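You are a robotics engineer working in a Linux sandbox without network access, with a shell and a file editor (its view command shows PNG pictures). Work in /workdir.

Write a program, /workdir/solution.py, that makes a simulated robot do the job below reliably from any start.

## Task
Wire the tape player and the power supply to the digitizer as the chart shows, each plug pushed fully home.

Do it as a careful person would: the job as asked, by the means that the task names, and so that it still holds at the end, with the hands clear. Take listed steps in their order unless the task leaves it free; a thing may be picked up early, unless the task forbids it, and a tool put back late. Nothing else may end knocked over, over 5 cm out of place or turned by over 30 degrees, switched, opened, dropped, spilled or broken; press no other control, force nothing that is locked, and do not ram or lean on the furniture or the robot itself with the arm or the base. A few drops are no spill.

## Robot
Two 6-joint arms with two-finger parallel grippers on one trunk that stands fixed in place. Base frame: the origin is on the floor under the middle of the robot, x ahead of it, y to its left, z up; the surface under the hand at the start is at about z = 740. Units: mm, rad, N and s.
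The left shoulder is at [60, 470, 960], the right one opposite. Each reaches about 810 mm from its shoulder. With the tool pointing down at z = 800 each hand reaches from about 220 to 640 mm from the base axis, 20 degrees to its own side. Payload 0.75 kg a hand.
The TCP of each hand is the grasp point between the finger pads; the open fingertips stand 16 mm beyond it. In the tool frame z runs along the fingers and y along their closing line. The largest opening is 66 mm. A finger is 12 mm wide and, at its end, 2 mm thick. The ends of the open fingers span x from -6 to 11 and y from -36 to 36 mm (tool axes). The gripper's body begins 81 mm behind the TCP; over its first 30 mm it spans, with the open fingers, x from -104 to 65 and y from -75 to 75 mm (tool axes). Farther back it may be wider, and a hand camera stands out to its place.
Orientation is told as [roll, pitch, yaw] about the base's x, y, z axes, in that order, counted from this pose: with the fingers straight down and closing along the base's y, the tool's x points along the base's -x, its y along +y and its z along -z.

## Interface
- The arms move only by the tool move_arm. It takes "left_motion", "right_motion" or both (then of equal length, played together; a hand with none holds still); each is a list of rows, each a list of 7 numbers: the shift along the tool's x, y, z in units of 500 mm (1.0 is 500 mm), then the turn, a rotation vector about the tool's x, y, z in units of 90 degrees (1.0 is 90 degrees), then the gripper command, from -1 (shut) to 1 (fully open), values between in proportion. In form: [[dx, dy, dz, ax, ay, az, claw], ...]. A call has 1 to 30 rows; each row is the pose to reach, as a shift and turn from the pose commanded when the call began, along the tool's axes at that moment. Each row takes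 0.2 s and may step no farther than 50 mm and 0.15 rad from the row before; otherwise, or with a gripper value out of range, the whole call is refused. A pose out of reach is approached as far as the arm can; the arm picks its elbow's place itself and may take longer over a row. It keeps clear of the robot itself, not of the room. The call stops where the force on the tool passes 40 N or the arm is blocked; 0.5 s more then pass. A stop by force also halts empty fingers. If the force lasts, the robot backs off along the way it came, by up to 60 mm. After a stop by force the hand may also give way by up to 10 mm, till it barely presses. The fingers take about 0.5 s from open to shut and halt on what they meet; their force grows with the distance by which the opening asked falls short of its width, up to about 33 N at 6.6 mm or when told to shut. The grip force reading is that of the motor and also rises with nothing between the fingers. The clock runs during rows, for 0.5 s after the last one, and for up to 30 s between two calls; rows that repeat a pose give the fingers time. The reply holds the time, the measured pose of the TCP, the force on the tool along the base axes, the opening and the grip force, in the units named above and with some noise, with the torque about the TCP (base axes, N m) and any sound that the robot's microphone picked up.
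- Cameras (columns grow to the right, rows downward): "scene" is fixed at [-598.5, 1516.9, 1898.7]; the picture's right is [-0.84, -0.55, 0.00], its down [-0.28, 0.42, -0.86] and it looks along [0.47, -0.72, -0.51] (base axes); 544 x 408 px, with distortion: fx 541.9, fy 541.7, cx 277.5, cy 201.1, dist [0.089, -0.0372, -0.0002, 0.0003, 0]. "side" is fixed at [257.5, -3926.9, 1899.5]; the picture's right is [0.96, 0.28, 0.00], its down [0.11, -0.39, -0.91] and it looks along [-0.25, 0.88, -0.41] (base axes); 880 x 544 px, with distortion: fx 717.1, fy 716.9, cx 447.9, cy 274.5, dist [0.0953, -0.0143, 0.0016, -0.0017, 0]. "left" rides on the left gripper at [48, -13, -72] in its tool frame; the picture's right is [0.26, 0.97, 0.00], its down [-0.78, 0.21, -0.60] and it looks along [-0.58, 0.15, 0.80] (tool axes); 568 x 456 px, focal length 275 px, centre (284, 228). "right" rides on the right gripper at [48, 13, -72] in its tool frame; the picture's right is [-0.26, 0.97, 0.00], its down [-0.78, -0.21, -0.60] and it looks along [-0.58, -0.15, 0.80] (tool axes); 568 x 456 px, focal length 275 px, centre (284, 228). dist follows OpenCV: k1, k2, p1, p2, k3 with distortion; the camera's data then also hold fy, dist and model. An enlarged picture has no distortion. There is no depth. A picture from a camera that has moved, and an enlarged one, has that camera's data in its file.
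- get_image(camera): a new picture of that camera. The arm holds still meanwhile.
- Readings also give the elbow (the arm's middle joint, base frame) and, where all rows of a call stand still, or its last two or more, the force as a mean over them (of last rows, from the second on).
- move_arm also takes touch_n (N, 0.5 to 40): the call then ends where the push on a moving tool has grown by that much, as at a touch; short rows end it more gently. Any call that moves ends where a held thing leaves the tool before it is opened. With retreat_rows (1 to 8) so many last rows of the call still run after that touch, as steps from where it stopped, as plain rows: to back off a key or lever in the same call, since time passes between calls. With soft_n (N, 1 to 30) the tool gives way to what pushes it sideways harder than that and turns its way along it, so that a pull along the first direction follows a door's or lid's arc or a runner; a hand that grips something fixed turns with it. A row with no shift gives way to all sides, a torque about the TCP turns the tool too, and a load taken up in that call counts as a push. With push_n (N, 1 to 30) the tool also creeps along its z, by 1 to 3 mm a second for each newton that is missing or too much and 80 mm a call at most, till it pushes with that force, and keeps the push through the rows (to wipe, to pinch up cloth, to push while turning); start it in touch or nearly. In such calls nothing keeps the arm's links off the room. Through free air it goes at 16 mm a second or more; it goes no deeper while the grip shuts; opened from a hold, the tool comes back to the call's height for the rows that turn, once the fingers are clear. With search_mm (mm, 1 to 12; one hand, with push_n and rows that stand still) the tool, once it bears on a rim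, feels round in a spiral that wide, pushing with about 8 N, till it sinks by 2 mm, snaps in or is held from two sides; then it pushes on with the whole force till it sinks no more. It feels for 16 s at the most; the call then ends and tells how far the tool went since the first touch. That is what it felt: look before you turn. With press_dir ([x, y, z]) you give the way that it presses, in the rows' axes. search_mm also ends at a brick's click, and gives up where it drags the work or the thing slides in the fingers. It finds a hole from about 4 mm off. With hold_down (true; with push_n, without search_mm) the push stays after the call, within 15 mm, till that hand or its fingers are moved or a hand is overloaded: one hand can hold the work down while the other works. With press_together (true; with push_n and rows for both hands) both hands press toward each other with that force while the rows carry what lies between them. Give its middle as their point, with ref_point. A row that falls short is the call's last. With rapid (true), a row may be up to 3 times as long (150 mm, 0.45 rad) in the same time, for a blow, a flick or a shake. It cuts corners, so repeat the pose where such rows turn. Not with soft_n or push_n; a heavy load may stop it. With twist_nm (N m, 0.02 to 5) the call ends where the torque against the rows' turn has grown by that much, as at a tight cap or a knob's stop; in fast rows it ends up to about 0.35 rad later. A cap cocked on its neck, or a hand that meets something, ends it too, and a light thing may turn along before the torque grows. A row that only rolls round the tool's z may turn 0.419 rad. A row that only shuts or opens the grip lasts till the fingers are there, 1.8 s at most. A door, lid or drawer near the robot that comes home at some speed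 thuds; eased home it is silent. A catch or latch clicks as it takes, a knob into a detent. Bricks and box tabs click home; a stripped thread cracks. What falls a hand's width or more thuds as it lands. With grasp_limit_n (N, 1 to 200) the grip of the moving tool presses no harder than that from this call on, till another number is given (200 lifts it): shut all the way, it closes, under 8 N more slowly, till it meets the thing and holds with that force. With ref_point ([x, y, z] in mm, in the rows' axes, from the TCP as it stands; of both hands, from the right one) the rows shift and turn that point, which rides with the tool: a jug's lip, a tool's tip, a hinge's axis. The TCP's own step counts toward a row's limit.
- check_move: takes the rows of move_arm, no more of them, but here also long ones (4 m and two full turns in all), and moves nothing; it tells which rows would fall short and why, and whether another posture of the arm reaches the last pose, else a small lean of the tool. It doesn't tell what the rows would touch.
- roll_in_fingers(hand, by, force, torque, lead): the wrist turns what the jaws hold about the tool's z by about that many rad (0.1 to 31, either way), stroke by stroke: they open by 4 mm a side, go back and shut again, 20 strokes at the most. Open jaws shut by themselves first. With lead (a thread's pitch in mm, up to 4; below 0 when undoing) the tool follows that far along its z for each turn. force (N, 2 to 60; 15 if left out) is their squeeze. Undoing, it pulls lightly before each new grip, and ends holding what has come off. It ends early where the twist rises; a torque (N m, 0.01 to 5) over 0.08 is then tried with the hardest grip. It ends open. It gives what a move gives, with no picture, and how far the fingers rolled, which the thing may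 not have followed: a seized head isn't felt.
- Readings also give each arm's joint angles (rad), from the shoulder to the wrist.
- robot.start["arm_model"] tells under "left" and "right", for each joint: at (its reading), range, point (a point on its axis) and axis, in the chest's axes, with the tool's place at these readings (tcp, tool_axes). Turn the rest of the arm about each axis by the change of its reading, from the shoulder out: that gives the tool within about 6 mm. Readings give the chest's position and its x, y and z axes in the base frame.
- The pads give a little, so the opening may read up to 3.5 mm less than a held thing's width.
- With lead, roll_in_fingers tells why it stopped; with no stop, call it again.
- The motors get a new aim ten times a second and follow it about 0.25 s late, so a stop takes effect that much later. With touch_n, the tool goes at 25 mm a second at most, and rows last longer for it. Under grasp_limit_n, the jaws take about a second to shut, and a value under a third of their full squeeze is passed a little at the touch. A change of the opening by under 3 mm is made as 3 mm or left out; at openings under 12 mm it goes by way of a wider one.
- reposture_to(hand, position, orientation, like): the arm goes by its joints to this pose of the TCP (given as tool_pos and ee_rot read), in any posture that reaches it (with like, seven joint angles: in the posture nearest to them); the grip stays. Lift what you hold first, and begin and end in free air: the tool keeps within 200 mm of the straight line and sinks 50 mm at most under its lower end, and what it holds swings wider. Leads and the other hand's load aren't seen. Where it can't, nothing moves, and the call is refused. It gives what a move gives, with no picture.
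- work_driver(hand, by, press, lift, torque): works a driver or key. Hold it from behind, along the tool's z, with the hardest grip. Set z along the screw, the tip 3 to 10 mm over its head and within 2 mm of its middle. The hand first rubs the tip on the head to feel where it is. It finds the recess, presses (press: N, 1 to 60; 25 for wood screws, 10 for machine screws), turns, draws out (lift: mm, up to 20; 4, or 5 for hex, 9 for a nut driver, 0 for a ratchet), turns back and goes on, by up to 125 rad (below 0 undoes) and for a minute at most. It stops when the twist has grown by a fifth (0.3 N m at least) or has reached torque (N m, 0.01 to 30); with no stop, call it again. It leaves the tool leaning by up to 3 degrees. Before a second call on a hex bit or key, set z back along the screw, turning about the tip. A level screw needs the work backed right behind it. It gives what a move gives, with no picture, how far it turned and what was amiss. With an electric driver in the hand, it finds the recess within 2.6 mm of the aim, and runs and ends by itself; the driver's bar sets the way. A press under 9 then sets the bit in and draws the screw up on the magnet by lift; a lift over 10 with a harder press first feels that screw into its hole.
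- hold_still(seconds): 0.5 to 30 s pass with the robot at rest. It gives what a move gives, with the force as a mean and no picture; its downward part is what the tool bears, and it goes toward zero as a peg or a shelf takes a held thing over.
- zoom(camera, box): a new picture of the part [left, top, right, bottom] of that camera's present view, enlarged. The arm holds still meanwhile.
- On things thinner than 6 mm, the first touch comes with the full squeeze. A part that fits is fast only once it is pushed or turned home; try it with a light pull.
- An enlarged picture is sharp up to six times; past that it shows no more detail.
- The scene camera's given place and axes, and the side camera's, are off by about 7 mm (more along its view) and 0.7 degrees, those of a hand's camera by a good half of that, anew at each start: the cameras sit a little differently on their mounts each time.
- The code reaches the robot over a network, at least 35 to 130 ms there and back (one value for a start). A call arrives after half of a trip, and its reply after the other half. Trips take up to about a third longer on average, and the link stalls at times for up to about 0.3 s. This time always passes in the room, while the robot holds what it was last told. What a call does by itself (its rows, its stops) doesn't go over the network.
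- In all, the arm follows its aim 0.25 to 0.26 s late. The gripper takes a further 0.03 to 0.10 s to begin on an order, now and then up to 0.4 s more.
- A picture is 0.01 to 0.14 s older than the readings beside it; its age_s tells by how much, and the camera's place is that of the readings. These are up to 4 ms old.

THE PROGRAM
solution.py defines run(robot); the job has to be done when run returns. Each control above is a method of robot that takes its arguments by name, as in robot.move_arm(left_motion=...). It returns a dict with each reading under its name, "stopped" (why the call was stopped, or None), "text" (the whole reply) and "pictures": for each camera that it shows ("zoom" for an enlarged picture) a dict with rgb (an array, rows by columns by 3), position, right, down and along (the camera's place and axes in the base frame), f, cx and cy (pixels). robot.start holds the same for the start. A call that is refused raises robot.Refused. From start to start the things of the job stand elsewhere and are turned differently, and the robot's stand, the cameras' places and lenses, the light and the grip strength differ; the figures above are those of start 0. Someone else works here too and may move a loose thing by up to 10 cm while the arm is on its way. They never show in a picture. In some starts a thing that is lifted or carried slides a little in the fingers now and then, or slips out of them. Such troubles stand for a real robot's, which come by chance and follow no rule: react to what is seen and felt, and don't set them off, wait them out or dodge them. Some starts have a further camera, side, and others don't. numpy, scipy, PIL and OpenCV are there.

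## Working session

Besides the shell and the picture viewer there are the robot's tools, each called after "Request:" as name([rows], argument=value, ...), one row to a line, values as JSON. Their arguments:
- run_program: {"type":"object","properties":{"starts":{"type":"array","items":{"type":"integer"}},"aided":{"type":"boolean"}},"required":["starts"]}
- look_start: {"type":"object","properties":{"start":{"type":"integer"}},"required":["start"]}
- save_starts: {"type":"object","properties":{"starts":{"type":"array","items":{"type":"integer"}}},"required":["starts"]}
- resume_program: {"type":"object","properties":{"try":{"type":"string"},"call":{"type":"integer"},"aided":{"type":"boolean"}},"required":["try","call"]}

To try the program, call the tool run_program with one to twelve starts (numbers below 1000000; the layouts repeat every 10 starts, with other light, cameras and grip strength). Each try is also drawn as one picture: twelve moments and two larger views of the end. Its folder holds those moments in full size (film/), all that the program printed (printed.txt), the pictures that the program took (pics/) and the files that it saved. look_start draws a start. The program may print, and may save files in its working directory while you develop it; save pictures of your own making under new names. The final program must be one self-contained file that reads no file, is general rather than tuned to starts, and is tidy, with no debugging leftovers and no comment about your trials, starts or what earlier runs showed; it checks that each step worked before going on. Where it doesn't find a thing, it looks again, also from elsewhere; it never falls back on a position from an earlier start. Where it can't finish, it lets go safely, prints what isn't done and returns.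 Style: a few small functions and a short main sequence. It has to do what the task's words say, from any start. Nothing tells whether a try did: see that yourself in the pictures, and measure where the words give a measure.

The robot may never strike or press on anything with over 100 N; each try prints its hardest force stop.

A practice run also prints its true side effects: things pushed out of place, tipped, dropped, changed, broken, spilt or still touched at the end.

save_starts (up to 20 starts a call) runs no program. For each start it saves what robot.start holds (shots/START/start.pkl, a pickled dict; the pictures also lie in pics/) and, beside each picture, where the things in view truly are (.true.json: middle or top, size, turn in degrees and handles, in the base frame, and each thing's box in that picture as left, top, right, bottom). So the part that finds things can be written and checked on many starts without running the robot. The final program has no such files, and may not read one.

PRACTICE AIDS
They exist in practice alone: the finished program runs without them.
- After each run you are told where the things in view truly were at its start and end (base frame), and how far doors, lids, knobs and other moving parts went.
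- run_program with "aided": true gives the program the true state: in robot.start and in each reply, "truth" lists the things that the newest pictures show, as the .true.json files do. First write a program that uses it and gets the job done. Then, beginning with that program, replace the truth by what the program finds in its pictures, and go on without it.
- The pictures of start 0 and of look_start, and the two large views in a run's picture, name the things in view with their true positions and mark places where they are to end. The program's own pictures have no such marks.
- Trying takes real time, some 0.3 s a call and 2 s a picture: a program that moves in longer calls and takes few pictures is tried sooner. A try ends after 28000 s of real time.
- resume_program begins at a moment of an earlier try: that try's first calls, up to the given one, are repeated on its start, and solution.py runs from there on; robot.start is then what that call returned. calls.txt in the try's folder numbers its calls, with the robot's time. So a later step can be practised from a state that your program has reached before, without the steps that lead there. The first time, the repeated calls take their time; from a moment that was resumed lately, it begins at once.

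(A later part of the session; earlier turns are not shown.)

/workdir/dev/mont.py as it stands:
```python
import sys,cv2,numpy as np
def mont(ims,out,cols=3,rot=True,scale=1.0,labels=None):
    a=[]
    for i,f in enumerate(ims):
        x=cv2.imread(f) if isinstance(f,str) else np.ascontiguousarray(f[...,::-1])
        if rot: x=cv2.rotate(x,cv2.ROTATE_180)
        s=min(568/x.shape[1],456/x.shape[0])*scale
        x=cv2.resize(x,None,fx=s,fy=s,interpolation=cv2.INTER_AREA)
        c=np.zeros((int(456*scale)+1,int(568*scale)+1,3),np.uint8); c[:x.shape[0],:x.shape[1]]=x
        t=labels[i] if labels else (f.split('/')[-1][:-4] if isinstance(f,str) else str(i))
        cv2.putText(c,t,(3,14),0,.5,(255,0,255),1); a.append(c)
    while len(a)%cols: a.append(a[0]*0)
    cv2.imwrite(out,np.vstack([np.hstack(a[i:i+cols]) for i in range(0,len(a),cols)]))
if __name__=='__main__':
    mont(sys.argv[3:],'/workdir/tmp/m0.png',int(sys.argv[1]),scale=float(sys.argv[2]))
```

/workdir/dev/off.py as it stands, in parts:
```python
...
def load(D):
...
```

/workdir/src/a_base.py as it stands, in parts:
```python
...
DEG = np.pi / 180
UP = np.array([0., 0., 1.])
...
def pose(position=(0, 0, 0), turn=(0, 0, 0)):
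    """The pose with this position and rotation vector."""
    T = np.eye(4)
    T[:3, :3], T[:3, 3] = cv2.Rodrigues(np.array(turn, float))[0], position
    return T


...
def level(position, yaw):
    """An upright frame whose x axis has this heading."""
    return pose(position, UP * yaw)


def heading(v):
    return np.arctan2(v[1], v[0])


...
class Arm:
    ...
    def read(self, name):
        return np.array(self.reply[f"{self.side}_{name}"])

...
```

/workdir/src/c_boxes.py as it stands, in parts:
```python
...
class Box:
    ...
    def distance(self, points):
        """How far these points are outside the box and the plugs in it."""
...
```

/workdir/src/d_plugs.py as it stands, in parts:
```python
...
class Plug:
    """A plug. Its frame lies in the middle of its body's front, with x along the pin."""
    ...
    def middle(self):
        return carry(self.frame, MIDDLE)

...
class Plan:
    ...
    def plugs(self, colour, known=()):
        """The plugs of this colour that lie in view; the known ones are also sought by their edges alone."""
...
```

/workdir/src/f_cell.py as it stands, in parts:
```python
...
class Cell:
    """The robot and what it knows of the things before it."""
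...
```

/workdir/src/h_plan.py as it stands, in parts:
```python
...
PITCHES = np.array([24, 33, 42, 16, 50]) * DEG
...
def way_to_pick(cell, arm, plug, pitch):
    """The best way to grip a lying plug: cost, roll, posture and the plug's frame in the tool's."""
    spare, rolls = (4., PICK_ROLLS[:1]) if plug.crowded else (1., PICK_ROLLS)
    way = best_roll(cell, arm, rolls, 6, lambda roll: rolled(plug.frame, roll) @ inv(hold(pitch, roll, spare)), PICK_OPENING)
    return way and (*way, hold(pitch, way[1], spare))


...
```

```bash
cd /workdir && for s in 1 3 7 9; do echo "== $s"; grep -E "PULL|TROUBLE|pinch|pulled|JOB|laying|trouble|STEP seek" runs/014_start$s/notes.txt | sed -E 's/([0-9])\.[0-9]*/\1/g' | cut -c1-110 | head -42; done
```

```text
== 1
[73] JOB black [433 67 744] right 24 digitizer
[135] JOB white [ 435 -149 744] right 24 digitizer
[173] JOB black [ 309 -314 744] right 24 power supply
[208] JOB white [367 290 744] left 24 tape player
[240] JOB red [382 193 744] left 24 tape player
[284] JOB red [ 275 -289 744] right 24 digitizer
[320] PULL yellow [ 359 -174 744] True left [ 382 -101 744] 40 [-84 406 0 ]
[324] TROUBLE the yellow cable does not lie as it did
[327] PULL yellow [458 218 744] True right [405 -38 744] 10 [-147 -444 0 ]
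[339] pinch 3
[342] pulled 2
[346] TROUBLE the right arm did not get through: stopped in row 9 (right hand): the force on the tool passed i
[357] JOB yellow [450 109 744] left 24 tape player
[454] PULL yellow [ 337 -248 744] True left [421 -33 744] 25 [-26 161 0 ]
[458] TROUBLE the yellow cable does not lie as it did
[463] TROUBLE the yellow lead can't be drawn clear
[466] TROUBLE the yellow lead can't be drawn clear
[469] TROUBLE the yellow lead can't be drawn clear
[472] TROUBLE the yellow lead can't be drawn clear
[475] TROUBLE the yellow lead can't be drawn clear
== 3
[94] JOB black [ 289 -151 748] right 24 power supply
[189] JOB yellow [364 78 748] left 24 digitizer
[214] trouble in hand <<run_path>.Box object at 0x7f99a0e78f50>
[214] laying down [413 -9 748] -40
[219] TROUBLE <<run_path>.Box object at 0x7f99a0e78f50>
[249] JOB yellow [411 -13 752] left 24 digitizer
[287] JOB white [627 229 748] left 42 tape player
[309] trouble in hand <<run_path>.Box object at 0x7f99a0d9a3c0>
[309] laying down [569 108 748] 7
[314] TROUBLE <<run_path>.Box object at 0x7f99a0d9a3c0>
[330] JOB yellow [627 106 748] left 42 tape player
[360] JOB red [278 -68 748] left 33 digitizer
[404] JOB white [577 103 748] left 42 tape player
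[406] TROUBLE the white plug does not lie as it did
[406] JOB white [626 75 748] left 42 tape player
[428] trouble in hand <<run_path>.Box object at 0x7f99a0d9a3c0>
[428] laying down [588 147 748] 7
[433] TROUBLE <<run_path>.Box object at 0x7f99a0d9a3c0>
[463] JOB white [598 150 754] left 33 digitizer
[544] JOB black [393 91 748] right 24 digitizer
[622] JOB red [687 301 748] left 42 tape player
[645] trouble in hand <<run_path>.Box object at 0x7f99a0d9a3c0>
[645] laying down [569 128 748] 8
[650] TROUBLE <<run_path>.Box object at 0x7f99a0d9a3c0>
[670] JOB red [569 124 748] left 42 tape player
[750] STEP seek_end 20
[801] PULL black [664 541 748] False right [340 -93 748] 10 [-23 -74 0 ]
[814] pinch 1
[817] pulled 2
[847] STEP seek_end 20
[907] PULL black [688 574 748] False right [ 393 -138 748] 10 [-115 -28 0 ]
[911] TROUBLE the black cable does not lie as it did
[911] STEP seek_end 20
[971] PULL black [677 569 748] False right [ 402 -142 748] 10 [-124 -25 0 ]
[975] TROUBLE the black cable does not lie as it did
[975] STEP seek_end 20
[1028] PULL black [659 618 748] True left [578 632 748] 10 [-106 -622 0 ]
[1030] TROUBLE the black cable does not lie as it did
== 7
[93] JOB red [ 475 -175 745 ] right 24 digitizer
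[131] JOB black [ 373 -307 745 ] right 24 power supply
[230] JOB black [406 10 745 ] right 16 power supply
[246] trouble in hand <<run_path>.Box object at 0x7fa4bbf9d090>
[246] laying down [ 394 -325 745 ] -38
[251] TROUBLE <<run_path>.Box object at 0x7fa4bbf9d090>
[288] JOB black [ 397 -330 745 ] right 24 digitizer
[297] TROUBLE the black plug is not held well
[306] JOB black [ 428 -315 745 ] right 24 digitizer
[369] JOB red [361 77 745 ] left 24 tape player
[404] JOB white [312 226 745 ] left 24 tape player
[452] JOB yellow [494 14 745 ] left 24 digitizer
[535] JOB yellow [527 -73 745 ] right 33 digitizer
[555] trouble in hand <<run_path>.Box object at 0x7fa4bbf9cf50>
[555] laying down [336 167 745 ] 57
[560] TROUBLE <<run_path>.Box object at 0x7fa4bbf9cf50>
[599] JOB yellow [422 293 745 ] left 24 tape player
[639] JOB white [ 302 -174 745 ] right 24 digitizer
[686] JOB yellow [315 167 745 ] left 24 digitizer
[758] STEP seek_end 20
[819] PULL black [ 435 -337 745 ] True right [ 479 -279 745 ] 10 [-104 72 0 ]
[821] TROUBLE the black cable does not lie as it did
[821] STEP seek_end 20
[882] PULL black [ 471 -358 745 ] True right [ 499 -288 745 ] 25 [-105 61 0 ]
[884] TROUBLE the black cable does not lie as it did
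[884] STEP seek_end 20
[945] PULL black [ 217 -441 745 ] True right [ 467 -263 745 ] 10 [ 24 135 0 ]
[947] TROUBLE the black cable does not lie as it did
[947] STEP seek_end 20
[1009] PULL black [ 215 -370 745 ] True right [ 457 -275 745 ] 25 [ 34 128 0 ]
[1018] pinch 0
[1021] pulled 0
[1036] JOB black [ 541 -209 745 ] right 24 power supply
[1077] STEP seek_end 20
[1136] PULL yellow [424 -76 745] True left [435 -9 745 ] 10 [36 97 0 ]
[1147] pinch 2
[1150] pulled 2
[1166] STEP seek_end 20
[1229] PULL yellow [532 -46 745 ] True left [482 55 745 ] 10 [-126 53 0 ]
[1233] TROUBLE the yellow cable does not lie as it did
[1233] STEP seek_end 20
[1289] PULL yellow [538 -44 745 ] True right [481 57 745 ] 40 [-125 50 0 ]
== 9
[83] JOB white [ 385 -215 748] right 24 digitizer
[136] JOB white [353 270 748] left 24 tape player
[168] JOB red [ 293 -238 748] right 24 digitizer
[215] JOB black [ 389 -309 748] right 24 power supply
[256] JOB black [428 8 748] right 16 digitizer
[269] trouble in hand the black plug is not held well
[269] laying down [ 394 -147 748] 1
[274] TROUBLE the black plug is not held well
[319] JOB red [333 265 748] left 24 tape player
[360] JOB yellow [387 -28 748] left 24 digitizer
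[443] JOB yellow [422 317 748] left 24 tape player
[480] STEP seek_end 20
[548] PULL black [231 412 748] True right [333 -88 748] 10 [ 60 -275 0 ]
[558] pinch 2
[562] pulled 2
[590] STEP seek_end 20
[652] PULL black [229 487 748] False right [ 345 -246 748] 10 [ 68 -78 0 ]
[660] pinch 2
[663] pulled 2
[685] STEP seek_end 20
[745] PULL black [229 260 748] True right [ 254 -415 748] 40 [295 -8 0 ]
[749] TROUBLE the black cable does not lie as it did
[749] STEP seek_end 20
[805] TROUBLE the black lead can't be drawn clear
[805] STEP seek_end 20
[867] PULL black [230 319 748] False right [ 326 -291 748] 10 [ 87 -53 0 ]
[878] pinch 2
[881] pulled 2
[890] PULL black [ 460 -226 748] True right [ 436 -271 748] 10 [-100 123 0 ]
[899] pinch 3
[902] pulled 0
[908] JOB black [ 384 -160 748] right 24 digitizer
[950] JOB black [ 384 -111 748] right 24 digitizer
[1121] TROUBLE the right arm did not get through: None
[1125] TROUBLE the right arm did not get through: None
[1129] TROUBLE the right arm did not get through: None
[1133] TROUBLE the right arm did not get through: None
[1137] TROUBLE the right arm did not get through: None
```

```bash
cd /workdir && cat dev/off.py dev/planv.py dev/fits.py; python3 - <<'EOF'
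import pickle,numpy as np,cv2
L=pickle.load(open('/workdir/tmp/layouts.pkl','rb'))
col={'yellow':(0,200,230),'white':(170,170,170),'red':(0,0,230),'black':(0,0,0)}
tiles=[]
for s,T in L.items():
    im=np.full((330,560,3),255,np.uint8); k=.4
    P=lambda p:(int(280-p[1]*k),int(330-(p[0]-100)*k))
    for t in T:
        c=np.array(t['centre'][:2])
        if t['name'] in('tape player','digitizer','power supply'):
            a=np.radians(t['yaw']); u=np.array([np.cos(a),np.sin(a)]); v=np.array([-u[1],u[0]])
            pts=[P(c+u*i*t['size'][0]/2+v*j*t['size'][1]/2) for i,j in((1,1),(1,-1),(-1,-1),(-1,1))]
            cv2.polylines(im,[np.array(pts)],True,(200,100,0),1)
        elif t['name'].endswith('plug'):
            a=np.radians(t['yaw']); u=np.array([np.cos(a),np.sin(a)])
            cv2.line(im,P(c-u*24),P(c+u*24),col[t['name'].split()[0]],4)
        elif t['name'].endswith('lead'):
            ps=[p['centre'] for p in T if p['name']==t['name'].replace('lead','plug')]
            if len(ps)==2: cv2.line(im,P(ps[0]),P(ps[1]),col[t['name'].split()[0]],1)
    cv2.line(im,P((183,700)),P((183,-700)),(0,150,0),1)
    for y in(470,-470): cv2.circle(im,P((100,y)),5,(0,150,0),-1)
    cv2.putText(im,str(s),(5,20),0,.7,(0,0,0),2); cv2.rectangle(im,(0,0),(559,329),(0,0,0),1); tiles.append(im)
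tiles+= [np.full_like(im,255)]*2
cv2.imwrite('tmp/m0.png',np.vstack([np.hstack(tiles[i:i+3]) for i in range(0,12,3)]))
EOF
```

```text
"offline helpers: load the program and logged views"
import glob,pickle,sys,types,os,time
sys.path.insert(0,'/workdir/dev')
exec('\n'.join(open(f).read() for f in sorted(glob.glob('/workdir/src/*.py'))))
from mont import mont
def note(*a,**k):
    if VERB: print(*a)
VERB=False
def pic(o):
    p=dict(list(o['pictures'].values())[0])
    if p['rgb'].ndim<3: p['rgb']=np.ascontiguousarray(cv2.imdecode(p['rgb'],1)[...,::-1])
    return p
np.set_printoptions(precision=2,suppress=True,linewidth=200)
def load(D):
    D=D if '/' in D else glob.glob(f'/workdir/runs/{D}_*')[0]
    log=pickle.load(open(D+'/log.pkl','rb')); rob=types.SimpleNamespace(start=log[0][2])
    arms=[Arm(rob,s) for s in ('left','right')]; V=[]
    for i,(n,k,o,*rest) in enumerate(log[1:]):
        if 'left_tool_pos' in o:
            for a in arms: a.reply=o
        if n in('get_image','zoom') and k['camera'] in ('left','right'):
            a=arms[k['camera']=='right']; v=View(a,pic(o)); v.i=i+1; v.truth=o.get('truth'); v.zoom=n=='zoom'; v.tag=rest; V.append(v)
    return log,arms,V
def draw(v,fits=(),mask=True,s=2):
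    im=cv2.resize(v.rgb,None,fx=s,fy=s,interpolation=cv2.INTER_CUBIC)
    if mask: cv2.drawContours(im,cv2.findContours(cv2.resize(v.clear,None,fx=s,fy=s),cv2.RETR_LIST,cv2.CHAIN_APPROX_NONE)[0],-1,(0,255,255),1)
    for f in fits:
        if not f.count: continue
        for p,g in zip(v.pixels(carry(f.relative,f.points)),f.good): cv2.circle(im,tuple(np.round((p+.5)*s*4-2).astype(int)),6,(0,255,0) if g else (255,0,255),-1,cv2.LINE_AA,2)
    return im
import json,re
def restore(log,arms,i=-1):
    st=log[i][3]; boxes=make_boxes()
    for a,(o,m,_) in zip(arms,st['arms']): a.offset,a.mount,a.stand=o,m,st.get('stand',np.eye(4))
    for b,f in zip(boxes,st['boxes']): b.frame=f
    return st['table'],boxes
def all_truth(log):
    T=[]
    for e in log:
        for t in e[2].get('truth') or []:
            if not any(u['name']==t['name'] and np.linalg.norm(np.subtract(u['centre'],t['centre']))<3 for u in T): T.append(t)
    return T

def at(D,i,log=None):
    "cell as it was at call i, and the view of that call"
    log=log or pickle.load(open(D+'/log.pkl','rb')); cell=Cell(types.SimpleNamespace(start=log[0][2])); st=log[i][3]
    for a,(o,m,aim) in zip(cell.arms,st['arms']): a.offset,a.mount,a.stand,a.aim=o,m,st['stand'],aim; a.reply=[e[2] for e in log[:i+1] if 'left_tool_pos' in e[2]][-1]
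    for b,f,fl in zip(cell.boxes,st['boxes'],st['filled']): b.frame,b.filled=f,set(fl)
    cell.table=st['table']
    for c,f,cr in st['plugs']: cell.plugs.append(Plug(c,f)); cell.plugs[-1].crowded,cell.plugs[-1].covered=cr if isinstance(cr,tuple) else (False,False)
    return cell,(View(cell.arms[log[i][1]['camera']=='right'],pic(log[i][2])) if log[i][0] in('zoom','get_image') else None)
# planv.py run:idx ... : view and plan with masks
exec(open('/workdir/dev/off.py').read())
ims=[];labs=[];logs={}
for a in sys.argv[3:]:
    r,i=a.split(':'); D='/workdir/runs/'+r; logs[D]=logs.get(D) or pickle.load(open(D+'/log.pkl','rb'))
    for i in map(int,i.split(',')):
        cell,v=at(D,i,logs[D]); P=Plan(v,cell.table,cell.boxes)
        im=draw(v,s=1); 
        for k,c in zip(P.colours,[(0,0,255),(0,255,0),(0,255,255),(255,0,255)]):
            for ct in cv2.findContours((P.colours[k]>.5).astype(np.uint8),cv2.RETR_LIST,cv2.CHAIN_APPROX_NONE)[0]:
                cv2.polylines(im,[v.project(P.points[ct[:,0,1],ct[:,0,0]]).round().astype(np.int32)],True,c,1)
        for ct in cv2.findContours(P.valid.astype(np.uint8),cv2.RETR_LIST,cv2.CHAIN_APPROX_NONE)[0]:
            cv2.polylines(im,[v.project(P.points[ct[:,0,1],ct[:,0,0]]).round().astype(np.int32)],True,(255,128,0),1)
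        for k in P.colours:
            for p in P.plugs(k): cv2.arrowedLine(im,*[tuple(v.project(carry(p.frame,np.array([x,0,0.]))).astype(int)) for x in(-28,14)],(0,0,0),1)
        ims.append(im); labs.append(f'{r[-6:]}:{i}')
mont(ims,'/workdir/tmp/m0.png',int(sys.argv[1]),scale=float(sys.argv[2]),labels=labs)
# fits.py run_dir first last [cols scale] : pictures of the log with the logged fits drawn
exec(open('/workdir/dev/off.py').read())
D='/workdir/runs/'+sys.argv[1]; log=pickle.load(open(D+'/log.pkl','rb')); F=pickle.load(open(D+'/fits.pkl','rb'))
want=eval('['+sys.argv[2]+']'); want=[j for w in want for j in (w if isinstance(w,range) else [w])]
ims=[];lab=[]
for i in want:
    if i>=len(log) or log[i][0] not in('zoom','get_image'): continue
    p=pic(log[i][2]); im=cv2.resize((255*(p['rgb']/255.)**.75).astype(np.uint8),None,fx=2,fy=2)
    for j,rel,pts,good in F:
        if j!=i: continue
        c=carry(rel,pts); px=np.array([p['cx'],p['cy']])+p['f']*c[:,:2]/c[:,2:]
        for u,g in zip(px,good): cv2.circle(im,tuple(np.round(u*8-2).astype(int)),10,(0,255,0) if g else (255,0,255),-1,cv2.LINE_AA,2)
    ims.append(im); lab.append(str(i))
mont(ims,'/workdir/tmp/m0.png',int(sys.argv[3]) if len(sys.argv)>3 else 4,scale=float(sys.argv[4]) if len(sys.argv)>4 else .8,labels=lab)
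```

View /workdir/tmp/m0.png

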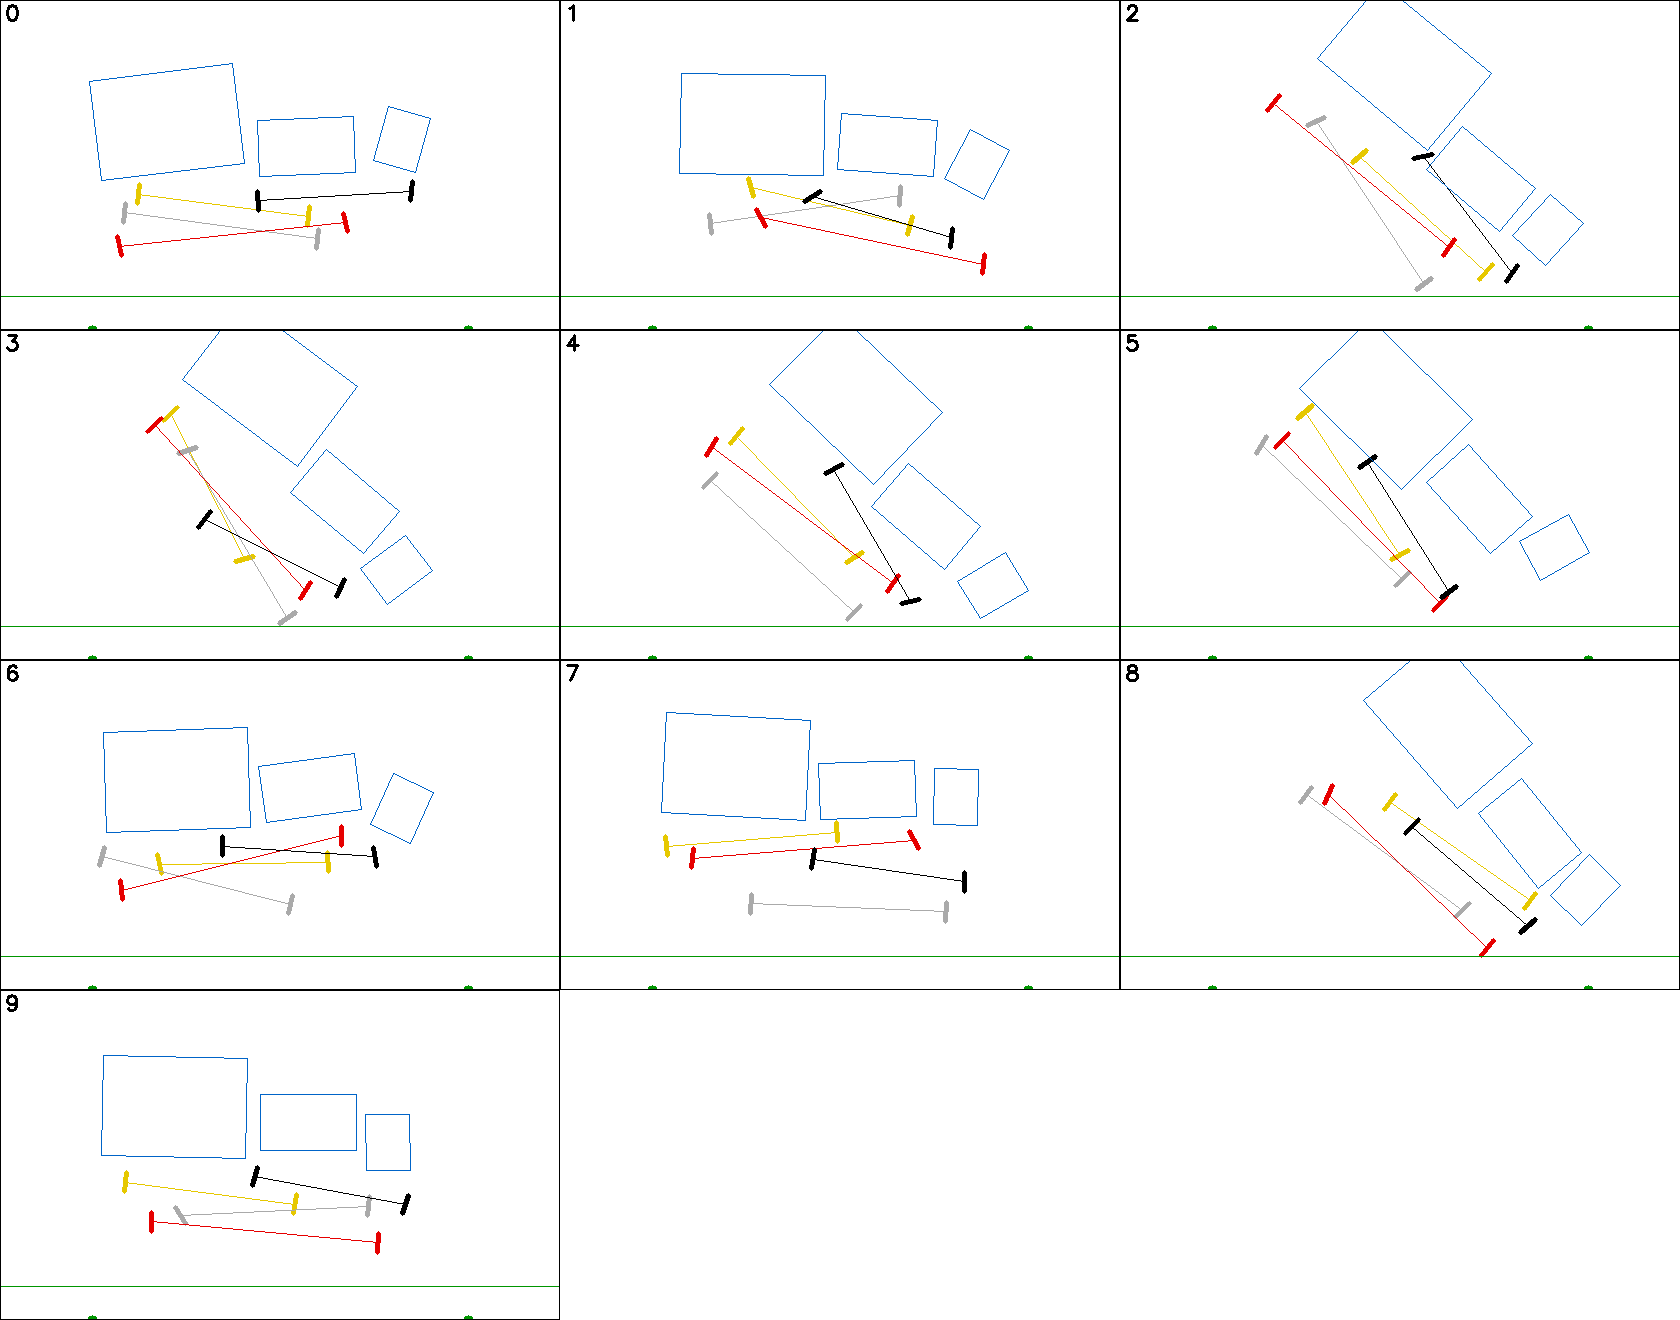

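```bash
cd /workdir && cat dev/pl1.py | head -30; cat > tmp/t13.py <<'EOF'
exec(open('/workdir/dev/off.py').read())
L=pickle.load(open('/workdir/tmp/layouts.pkl','rb'))
log=pickle.load(open('/workdir/runs/008_start0/log.pkl','rb'))
def true_cell(T):
    cell=Cell(types.SimpleNamespace(start=log[0][2]))
    for b in cell.boxes:
        t=[t for t in T if t['name']==b.name][0]; b.frame=level((*t['centre'][:2],740),(t['yaw']+90)*DEG)@pose((-b.depth/2,0,0))
    for t in T:
        if t['name'].endswith('plug'):
            o=[u for u in T if u['name']==t['name'] and u is not t]; c=np.array(t['centre']); yaw=(t['yaw']+90)*DEG
            if o and np.cos(yaw-heading(c-o[0]['centre']))<0: yaw+=np.pi
            cell.plugs.append(Plug(t['name'].split()[0],level((*c[:2],746.5),yaw)@pose((12,0,0))))
    return cell
if __name__=='__main__':
  for s,T in L.items():
    cell=true_cell(T)
    for p in cell.plugs:
        d=min(b.distance(p.middle()) for b in cell.boxes)
        if d>85: continue
        out=''
        for skew in (0,20,-20,35,-35,50,-50):
            q=Plug(p.colour,p.frame@pose((-17,0,0))@pose(turn=UP*skew*DEG)@pose((17,0,0)))
            w=[(w[0],a.side[0],round(pi/DEG),round(w[1]/DEG)) for a in cell.arms for pi in PITCHES for w in [way_to_pick(cell,a,q,pi)] if w]
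            out+=f' {skew}:'+('-' if not w else '%.1f%s p%d r%d'%min(w))
        print(s,p.colour,round(d),out,flush=True)
EOF
python3 tmp/t13.py
```

```text
exec(open('/workdir/dev/off.py').read())
L=pickle.load(open('/workdir/tmp/layouts.pkl','rb'))
log=pickle.load(open('/workdir/runs/008_start0/log.pkl','rb'))
for s,T in L.items():
    cell=Cell(types.SimpleNamespace(start=log[0][2]))
    for b in cell.boxes:
        t=[t for t in T if t['name']==b.name][0]; b.frame=level((*t['centre'][:2],740),(t['yaw']+90)*DEG)@pose((-b.depth/2,0,0))
    for t in T:
        if t['name'].endswith('plug'):
            c=t['name'].split()[0]; lead=[u for u in T if u['name']==c+' lead'][0]; d=level((0,0,0),t['yaw']*DEG)[:3,1]; d=d*np.sign(d@(np.array(t['centre'])-lead['centre']))
            cell.plugs.append(Plug(c,level((*t['centre'][:2],746.5),heading(d))@pose((12,0,0))))
    out=[]; t0=time.time()
    while cell.plugs:
        due=jacks_due(cell); job=choose_job(cell,due)
        if not job: out.append('STUCK '+str([(p.colour,p.middle().round()) for p in cell.plugs])); [print('   ',a.side,[(r,None if (q:=a.solve(rolled(p.frame,r*DEG)@inv(hold(pt*DEG,r*DEG)))) is None else (q[[1,2,4]].round(2).tolist(),round(cell.room(a,q,24)))) for r in (-30,-20,20,30)]) for p in cell.plugs for a in cell.arms[:1] for pt in (24,)]; break
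        cost,arm,pitch,box,plug=job; pk=way_to_pick(cell,arm,plug,pitch)
        if box is None:
            out.append(f'{plug.colour[0]}>lay {arm.side[0]}'); box=[b for b in cell.open_boxes(plug.colour) if (b,plug.colour) in due][0]; out.append(box.name[0]+str([(a.side[0],round(p/DEG),round(float(w[0]),1),round(w[1]/DEG)) for (a,p),w in due[box,plug.colour].items()][:3]))
        else: out.append(f'{plug.colour[0]}>{box.name[0]} {arm.side[0]}{pitch/DEG:.0f}/{pk[1]/DEG:.0f}/{due[box,plug.colour][arm,pitch][1]/DEG:.0f}({cost:.1f})')
        box.filled.add(plug.colour); cell.plugs.remove(plug)
    print(s,'  '.join(out),'%.0fs'%(time.time()-t0))
0 yellow 44  0:2.4l p24 r-20 20:3.0l p16 r-20 -20:0.8l p50 r0 35:- -35:0.0l p42 r0 50:- -50:0.2l p42 r0
0 black 62  0:1.3r p16 r-10 20:1.3r p24 r-10 -20:0.6r p24 r0 35:2.3r p16 r-20 -35:0.2r p24 r0 50:- -50:0.1l p16 r0
0 black 48  0:1.0r p16 r0 20:0.5r p42 r0 -20:1.1r p16 r10 35:0.0r p33 r0 -35:- 50:0.0r p42 r0 -50:-
1 yellow 33  0:3.3l p16 r-20 20:- -20:2.2l p16 r-20 35:- -35:2.3l p24 r-20 50:- -50:1.5l p42 r-10
1 white 54  0:1.0r p16 r0 20:1.0r p16 r0 -20:1.2r p16 r10 35:0.0r p24 r0 -35:- 50:0.0r p16 r0 -50:-
1 black 54  0:0.0l p16 r0 20:0.1l p16 r0 -20:0.0l p16 r0 35:0.3r p24 r0 -35:0.0l p16 r0 50:1.3r p24 r-10 -50:0.1l p16 r0
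2 black 19  0:- 20:- -20:- 35:- -35:- 50:- -50:6.7l p33 r-20
2 black 72  0:2.5r p33 r10 20:2.0r p33 r-10 -20:1.0r p16 r10 35:2.3r p42 r-20 -35:1.0r p16 r10 50:3.2r p24 r-20 -50:2.1r p16 r20
3 black 70  0:0.9l p42 r0 20:0.0r p16 r0 -20:1.0r p16 r0 35:0.0r p16 r0 -35:0.0r p24 r0 50:0.0r p16 r0 -50:0.6r p24 r0
4 black 42  0:- 20:- -20:3.0l p42 r-20 35:- -35:1.7l p42 r0 50:- -50:1.3l p42 r0
5 yellow 33  0:- 20:- -20:3.5l p33 r-20 35:- -35:2.4l p50 r0 50:- -50:1.9l p42 r0
5 black 11  0:- 20:- -20:- 35:- -35:- 50:- -50:-
6 yellow 82  0:1.0l p16 r-10 20:1.6l p16 r-10 -20:0.0l p42 r0 35:- -35:0.0l p24 r0 50:2.5l p16 r-20 -50:0.0l p42 r0
6 white 60  0:1.1l p42 r-10 20:3.0l p16 r-10 -20:0.0l p42 r0 35:2.6l p16 r-10 -35:0.3l p42 r0 50:- -50:0.5l p42 r0
6 red 58  0:1.0r p16 r10 20:1.0r p16 r0 -20:2.0r p16 r10 35:0.1r p33 r0 -35:- 50:0.0r p16 r0 -50:-
6 black 43  0:2.1l p16 r-20 20:3.5l p16 r-20 -20:1.9l p42 r-10 35:- -35:0.0l p42 r0 50:- -50:0.0l p33 r0
6 black 69  0:0.0r p16 r0 20:0.0r p16 r0 -20:0.0r p33 r0 35:0.0r p33 r0 -35:0.9r p24 r0 50:0.0r p42 r0 -50:1.2r p16 r0
7 yellow 84  0:1.1l p24 r-10 20:1.1l p16 r-10 -20:0.0l p33 r0 35:1.1l p16 r-10 -35:0.0l p42 r0 50:3.7l p16 r-10 -50:0.2l p42 r0
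7 yellow 32  0:2.5l p16 r20 20:2.1l p16 r10 -20:3.8l p16 r20 35:1.3l p24 r10 -35:- 50:1.1l p24 r10 -50:-
7 red 60  0:0.2r p42 r0 20:0.0r p16 r0 -20:1.0r p16 r0 35:0.0r p42 r0 -35:1.0r p16 r0 50:0.1r p16 r0 -50:1.2r p16 r10
8 yellow 38  0:- 20:0.6r p42 r0 -20:2.1r p16 r20 35:0.0r p24 r0 -35:2.9r p16 r20 50:0.0r p33 r0 -50:-
9 yellow 64  0:2.0l p24 r-10 20:2.6l p16 r-10 -20:0.0l p42 r0 35:2.5l p16 r-10 -35:0.0l p42 r0 50:- -50:0.3l p42 r0
9 black 52  0:1.5r p24 r-10 20:1.8r p24 r-10 -20:0.8r p24 r0 35:2.5r p24 r-20 -35:0.3l p16 r0 50:2.9r p16 r-20 -50:0.0l p42 r0
```

```bash
cd /workdir && python3 dev/planv.py 3 1 014_start1:319,324,458,463 014_start7:1233 014_start0:142
```

```text
(no output)
```

View /workdir/tmp/m0.png

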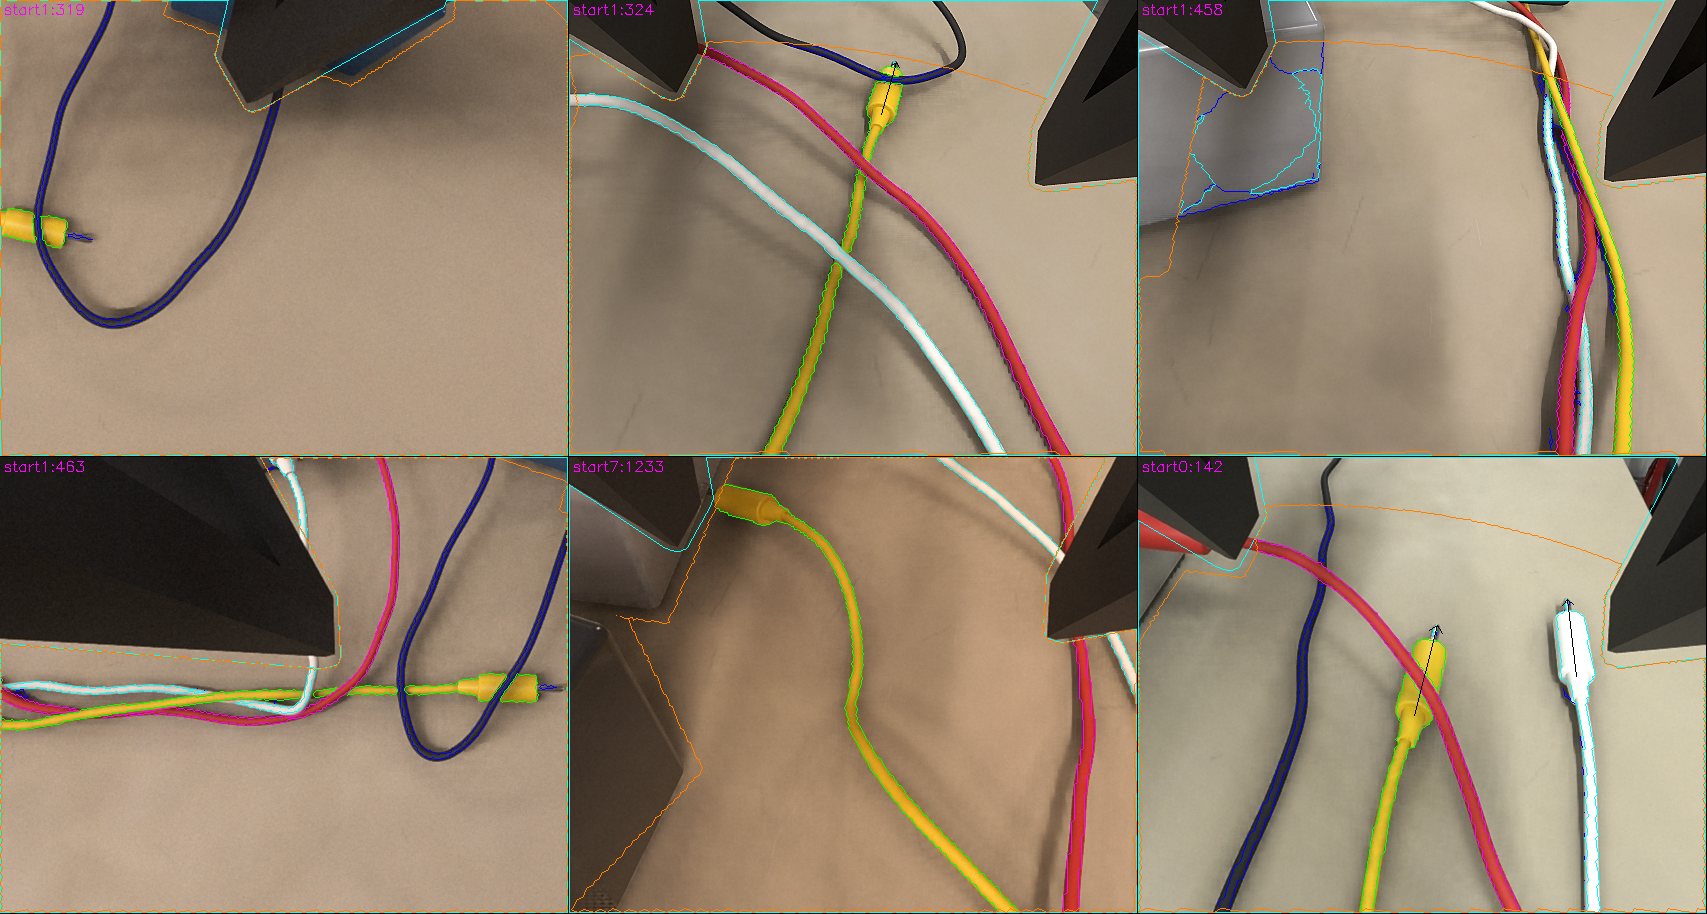

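```bash
cd /workdir && python3 - <<'EOF'
import pickle,numpy as np
np.set_printoptions(precision=2,suppress=True,linewidth=200)
log=pickle.load(open('runs/014_start9/log.pkl','rb'))
for i in range(1112,1126):
    n,k,o,st=log[i]
    if n=='zoom': print(i,n); continue
    t=[l for l in o['text'].split('\n') if ':' not in l[:32] or 'reach' in l]
    print(i,n,[(a,len(b)) for a,b in k.items() if 'motion' in a],o['right_tool_pos'],o['right_joint angles'],'aim',st['arms'][1][2],o['right_force'],t)
print(log[0][2]['arm_model']['right']['range'])
EOF
python3 dev/nn.py runs/014_start3 520 760 | cut -c1-600; grep -n "saw black" runs/014_start3/notes.txt | cut -c1-130 | tail -12
```

```text
1112 move_arm [('right_motion', 12)] [573.8, -178.2, 798.6] [0.63, 0.937, 0.0, 0.99, -0.386, 1.091, 0.506] aim [ 0.58  1.01  1.08 -0.42  1.04  0.53] [-23.8, -10.1, 5.7] ["right joints allow a turn about the tool's z of: [2.443, -3.491]"]
1113 zoom
1114 move_arm [('right_motion', 14)] [581.4, -179.0, 798.5] [0.621, 0.969, 0.0, 0.929, -0.382, 1.122, 0.492] aim [ 0.57  1.02  1.04 -0.42  1.07  0.52] [-22.0, -12.1, 2.1] ["right joints allow a turn about the tool's z of: [2.443, -3.491]"]
1115 zoom
1116 move_arm [('right_motion', 14)] [590.1, -179.9, 798.7] [0.613, 1.004, 0.0, 0.859, -0.379, 1.155, 0.475] aim [ 0.56  1.05  0.98 -0.41  1.1   0.5 ] [-23.5, -11.8, -0.1] ["right joints allow a turn about the tool's z of: [2.443, -3.491]"]
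1117 zoom
1118 move_arm [('right_motion', 3)] [590.0, -180.0, 799.0] [0.613, 1.004, 0.0, 0.857, -0.377, 1.159, 0.475] aim [ 0.55  1.08  0.93 -0.41  1.12  0.49] [-12.0, -9.0, -4.7] ["right joints allow a turn about the tool's z of: [2.443, -3.491]"]
1119 move_arm [('right_motion', 5)] [592.1, -178.5, 802.4] [0.613, 1.005, 0.0, 0.845, -0.377, 1.164, 0.475] aim [ 0.56  1.08  0.91 -0.39  1.15  0.48] [-8.2, -6.2, 0.5] ["right joints allow a turn about the tool's z of: [2.443, -3.491]"]
1120 move_arm [('right_motion', 8)] [584.2, -173.6, 836.5] [0.628, 0.942, 0.0, 0.852, -0.374, 1.222, 0.473] aim [ 0.56  1.08  0.91 -0.39  1.15  0.48] [14.2, 9.2, -2.5] ["right joints allow a turn about the tool's z of: [2.443, -3.491]"]
1121 move_arm [('right_motion', 26)] [263.3, -480.6, 1088.6] [-0.075, -0.574, 0.0, 2.0, 0.023, 1.618, -0.133] aim [ 0.58  0.98  0.93 -0.39  1.21  0.49] [6.3, 0.1, 2.2] ["right joints allow a turn about the tool's z of: [3.142, -2.793]"]
1122 move_arm [('right_motion', 5)] [260.5, -489.4, 1062.5] [-0.216, -0.562, 0.0, 2.082, 0.122, 1.573, -0.265] aim [ 0.02 -0.49  1.97 -0.08  1.67 -0.  ] [0.3, 1.5, 3.4] ["right joints allow a turn about the tool's z of: [3.316, -2.793]"]
1123 move_arm [('right_motion', 5)] [260.4, -489.4, 1062.1] [-0.216, -0.56, 0.0, 2.084, 0.122, 1.573, -0.265] aim [-0.12 -0.48  2.06  0.01  1.61 -0.12] [-0.1, 0.9, 2.3] ["right joints allow a turn about the tool's z of: [3.316, -2.793]"]
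1124 move_arm [('right_motion', 9)] [254.1, -504.6, 1063.5] [-0.401, -0.51, 0.0, 2.056, 0.222, 1.662, -0.426] aim [-0.12 -0.48  2.06  0.01  1.61 -0.12] [-3.6, 2.6, -4.0] ["right joints allow a turn about the tool's z of: [3.491, -2.618]"]
1125 move_arm [('right_motion', 8)] [260.2, -480.6, 1084.4] [-0.082, -0.572, 0.0, 2.012, 0.03, 1.625, -0.141] aim [-0.31 -0.45  2.02  0.11  1.68 -0.27] [1.0, -0.9, -3.3] ["right joints allow a turn about the tool's z of: [3.142, -2.793]"]
[[-3.05433, 3.05433], [-1.81514, 1.22173], [0.0, 0.0], [0.03491, 3.10669], [-3.05433, 3.05433], [-1.8326, 2.19911], [-3.05433, 3.05433]]
 |[522] descended 3.18 [-0.1 1.4 2.1]| |[524] held 11.4 53 0.68 [ 0.7 0.1 -1.2 0. -1.1 -0.4]| 8.0 p0: 8.0 p7: 8.3 p10: 9.1<6> p12: 9.9<14>
[544] JOB black [393 91 748] right 24 digitizer |[554] descended 1.66 [0.7 0. 1.1]| |[557] held 11.6 57 0.78 [-0.9 0.2 -0.8 0. 0.8 0.7]| |[559] held 11.6 56 0.76 [-0.2 0.1 0.1 0. -1.3 0.5]| find roll0 -14.1 -2.9 2.9 p0: 3.6 p7: 6.1 p10: 6.9<9> p12: 6.8<14> gap[dig b]5.9q0.52 gap[dig b]5.4q0.54 |[585] gap: box unclear 57 0.66| find
[622] JOB red [687 301 748] left 42 tape player |[633] held 11.3 60 0.88 [ 0.6 0. -0.1 -0. -0.6 -0.6]| |[635] held 11.2 61 0.88 [-0.3 0.2 0.1 0. -0.6 0.5]| find |[638] held 11.2 60 0.87 [-0.1 -0. 0. -0. 0.1 0.1]| find |[641] held 11.2 61 0.88 [ 0. -0. -0. 0. -0. -0.1]| find |[644] held 11.2 60 0.87 [-0.1 -0. 0. -0. 0.1 0.1]| find |[645] trouble in hand <<run_path>.Box object at 0x7f99a0d9a3c0>| |[645] laying down [569.4 128.1 748.3] 8.25| |[650] TROUBLE <<run_path>.Box object at 0x7f99a0d9a3c0>| find
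[670] JOB red [569 124 748] left 42 tape player |[679] descended 3.49 [1.9 0.3 2.3]| |[682] held 11.6 66 0.97 [-1.5 0.2 -1.4 0. 0.6 0.4]| |[684] held 11.6 61 0.9 [-1.1 -0. 0.2 0. 0.1 0.4]| find roll0 -14.2 -3.2 5.8 p0: 7.8<2> p7: 10.0 p10: 10.9 p12: |[700] !! move_arm stopped in row 10 (left hand): the force on the tool passed | 11.6(1,-2) p14: |[702] !! move_arm stopped in row 12 (left hand): the force on the tool passed | 9.3 p16: |[704] !! move_arm stopped in row 10 (left hand): the force on the tool passed | 9.0 p19: |[706] !! move_arm stopped in row 10 (left hand): the force on the tool p
cpu 155 s, 429 pictures
9:[75] saw black [(([462., 190.]), 53, '')]
10:[80] saw black [(([ 289., -151.]), -118, '')]
14:[88] saw black [(([462., 190.]), 53, '')]
24:[98] saw black [(([ 289., -152.]), -117, '')]
120:[287] saw black [(([408., 99.]), 64, 'crowded')]
212:[459] saw black [(([396., 97.]), 68, '')]
256:[540] saw black [(([393., 91.]), 68, '')]
261:[548] saw black [(([395., 94.]), 67, '')]
```

```bash
cd /workdir && cat > dev/moves.py <<'EOF'
"moves.py RUNDIRS : true jumps of boxes (aided runs)"
import pickle,sys,numpy as np
for d in sys.argv[1:]:
    log=pickle.load(open(d+'/log.pkl','rb')); last={}; out=[]
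    for i,e in enumerate(log):
        for t in e[2].get('truth') or []:
            if t['name'] in('digitizer','power supply','tape player','wiring chart'):
                p=np.r_[t['centre'][:2],t['yaw']]
                if t['name'] in last and np.abs(p-last[t['name']]).max()>12: out.append((i,t['name'][:3],(p-last[t['name']]).tolist()))
                last[t['name']]=p
    print(d,out)
EOF
python3 dev/moves.py runs/01[034]_* runs/009* runs/011* runs/012*
```

```text
runs/010_start17 []
runs/010_start3 []
runs/013_start0 []
runs/013_start3 []
runs/013_start9 []
runs/014_start0 []
runs/014_start1 [(341, 'dig', [-15.0, -5.0, 5.0]), (346, 'dig', [-13.0, -8.0, 6.0])]
runs/014_start3 []
runs/014_start7 []
runs/014_start9 [(901, 'pow', [-28.0, 17.0, -17.0])]
runs/009_start0 []
runs/009_start3 []
runs/011_start0 [(115, 'dig', [18.0, -16.0, -1.0])]
runs/012_start0 []
```

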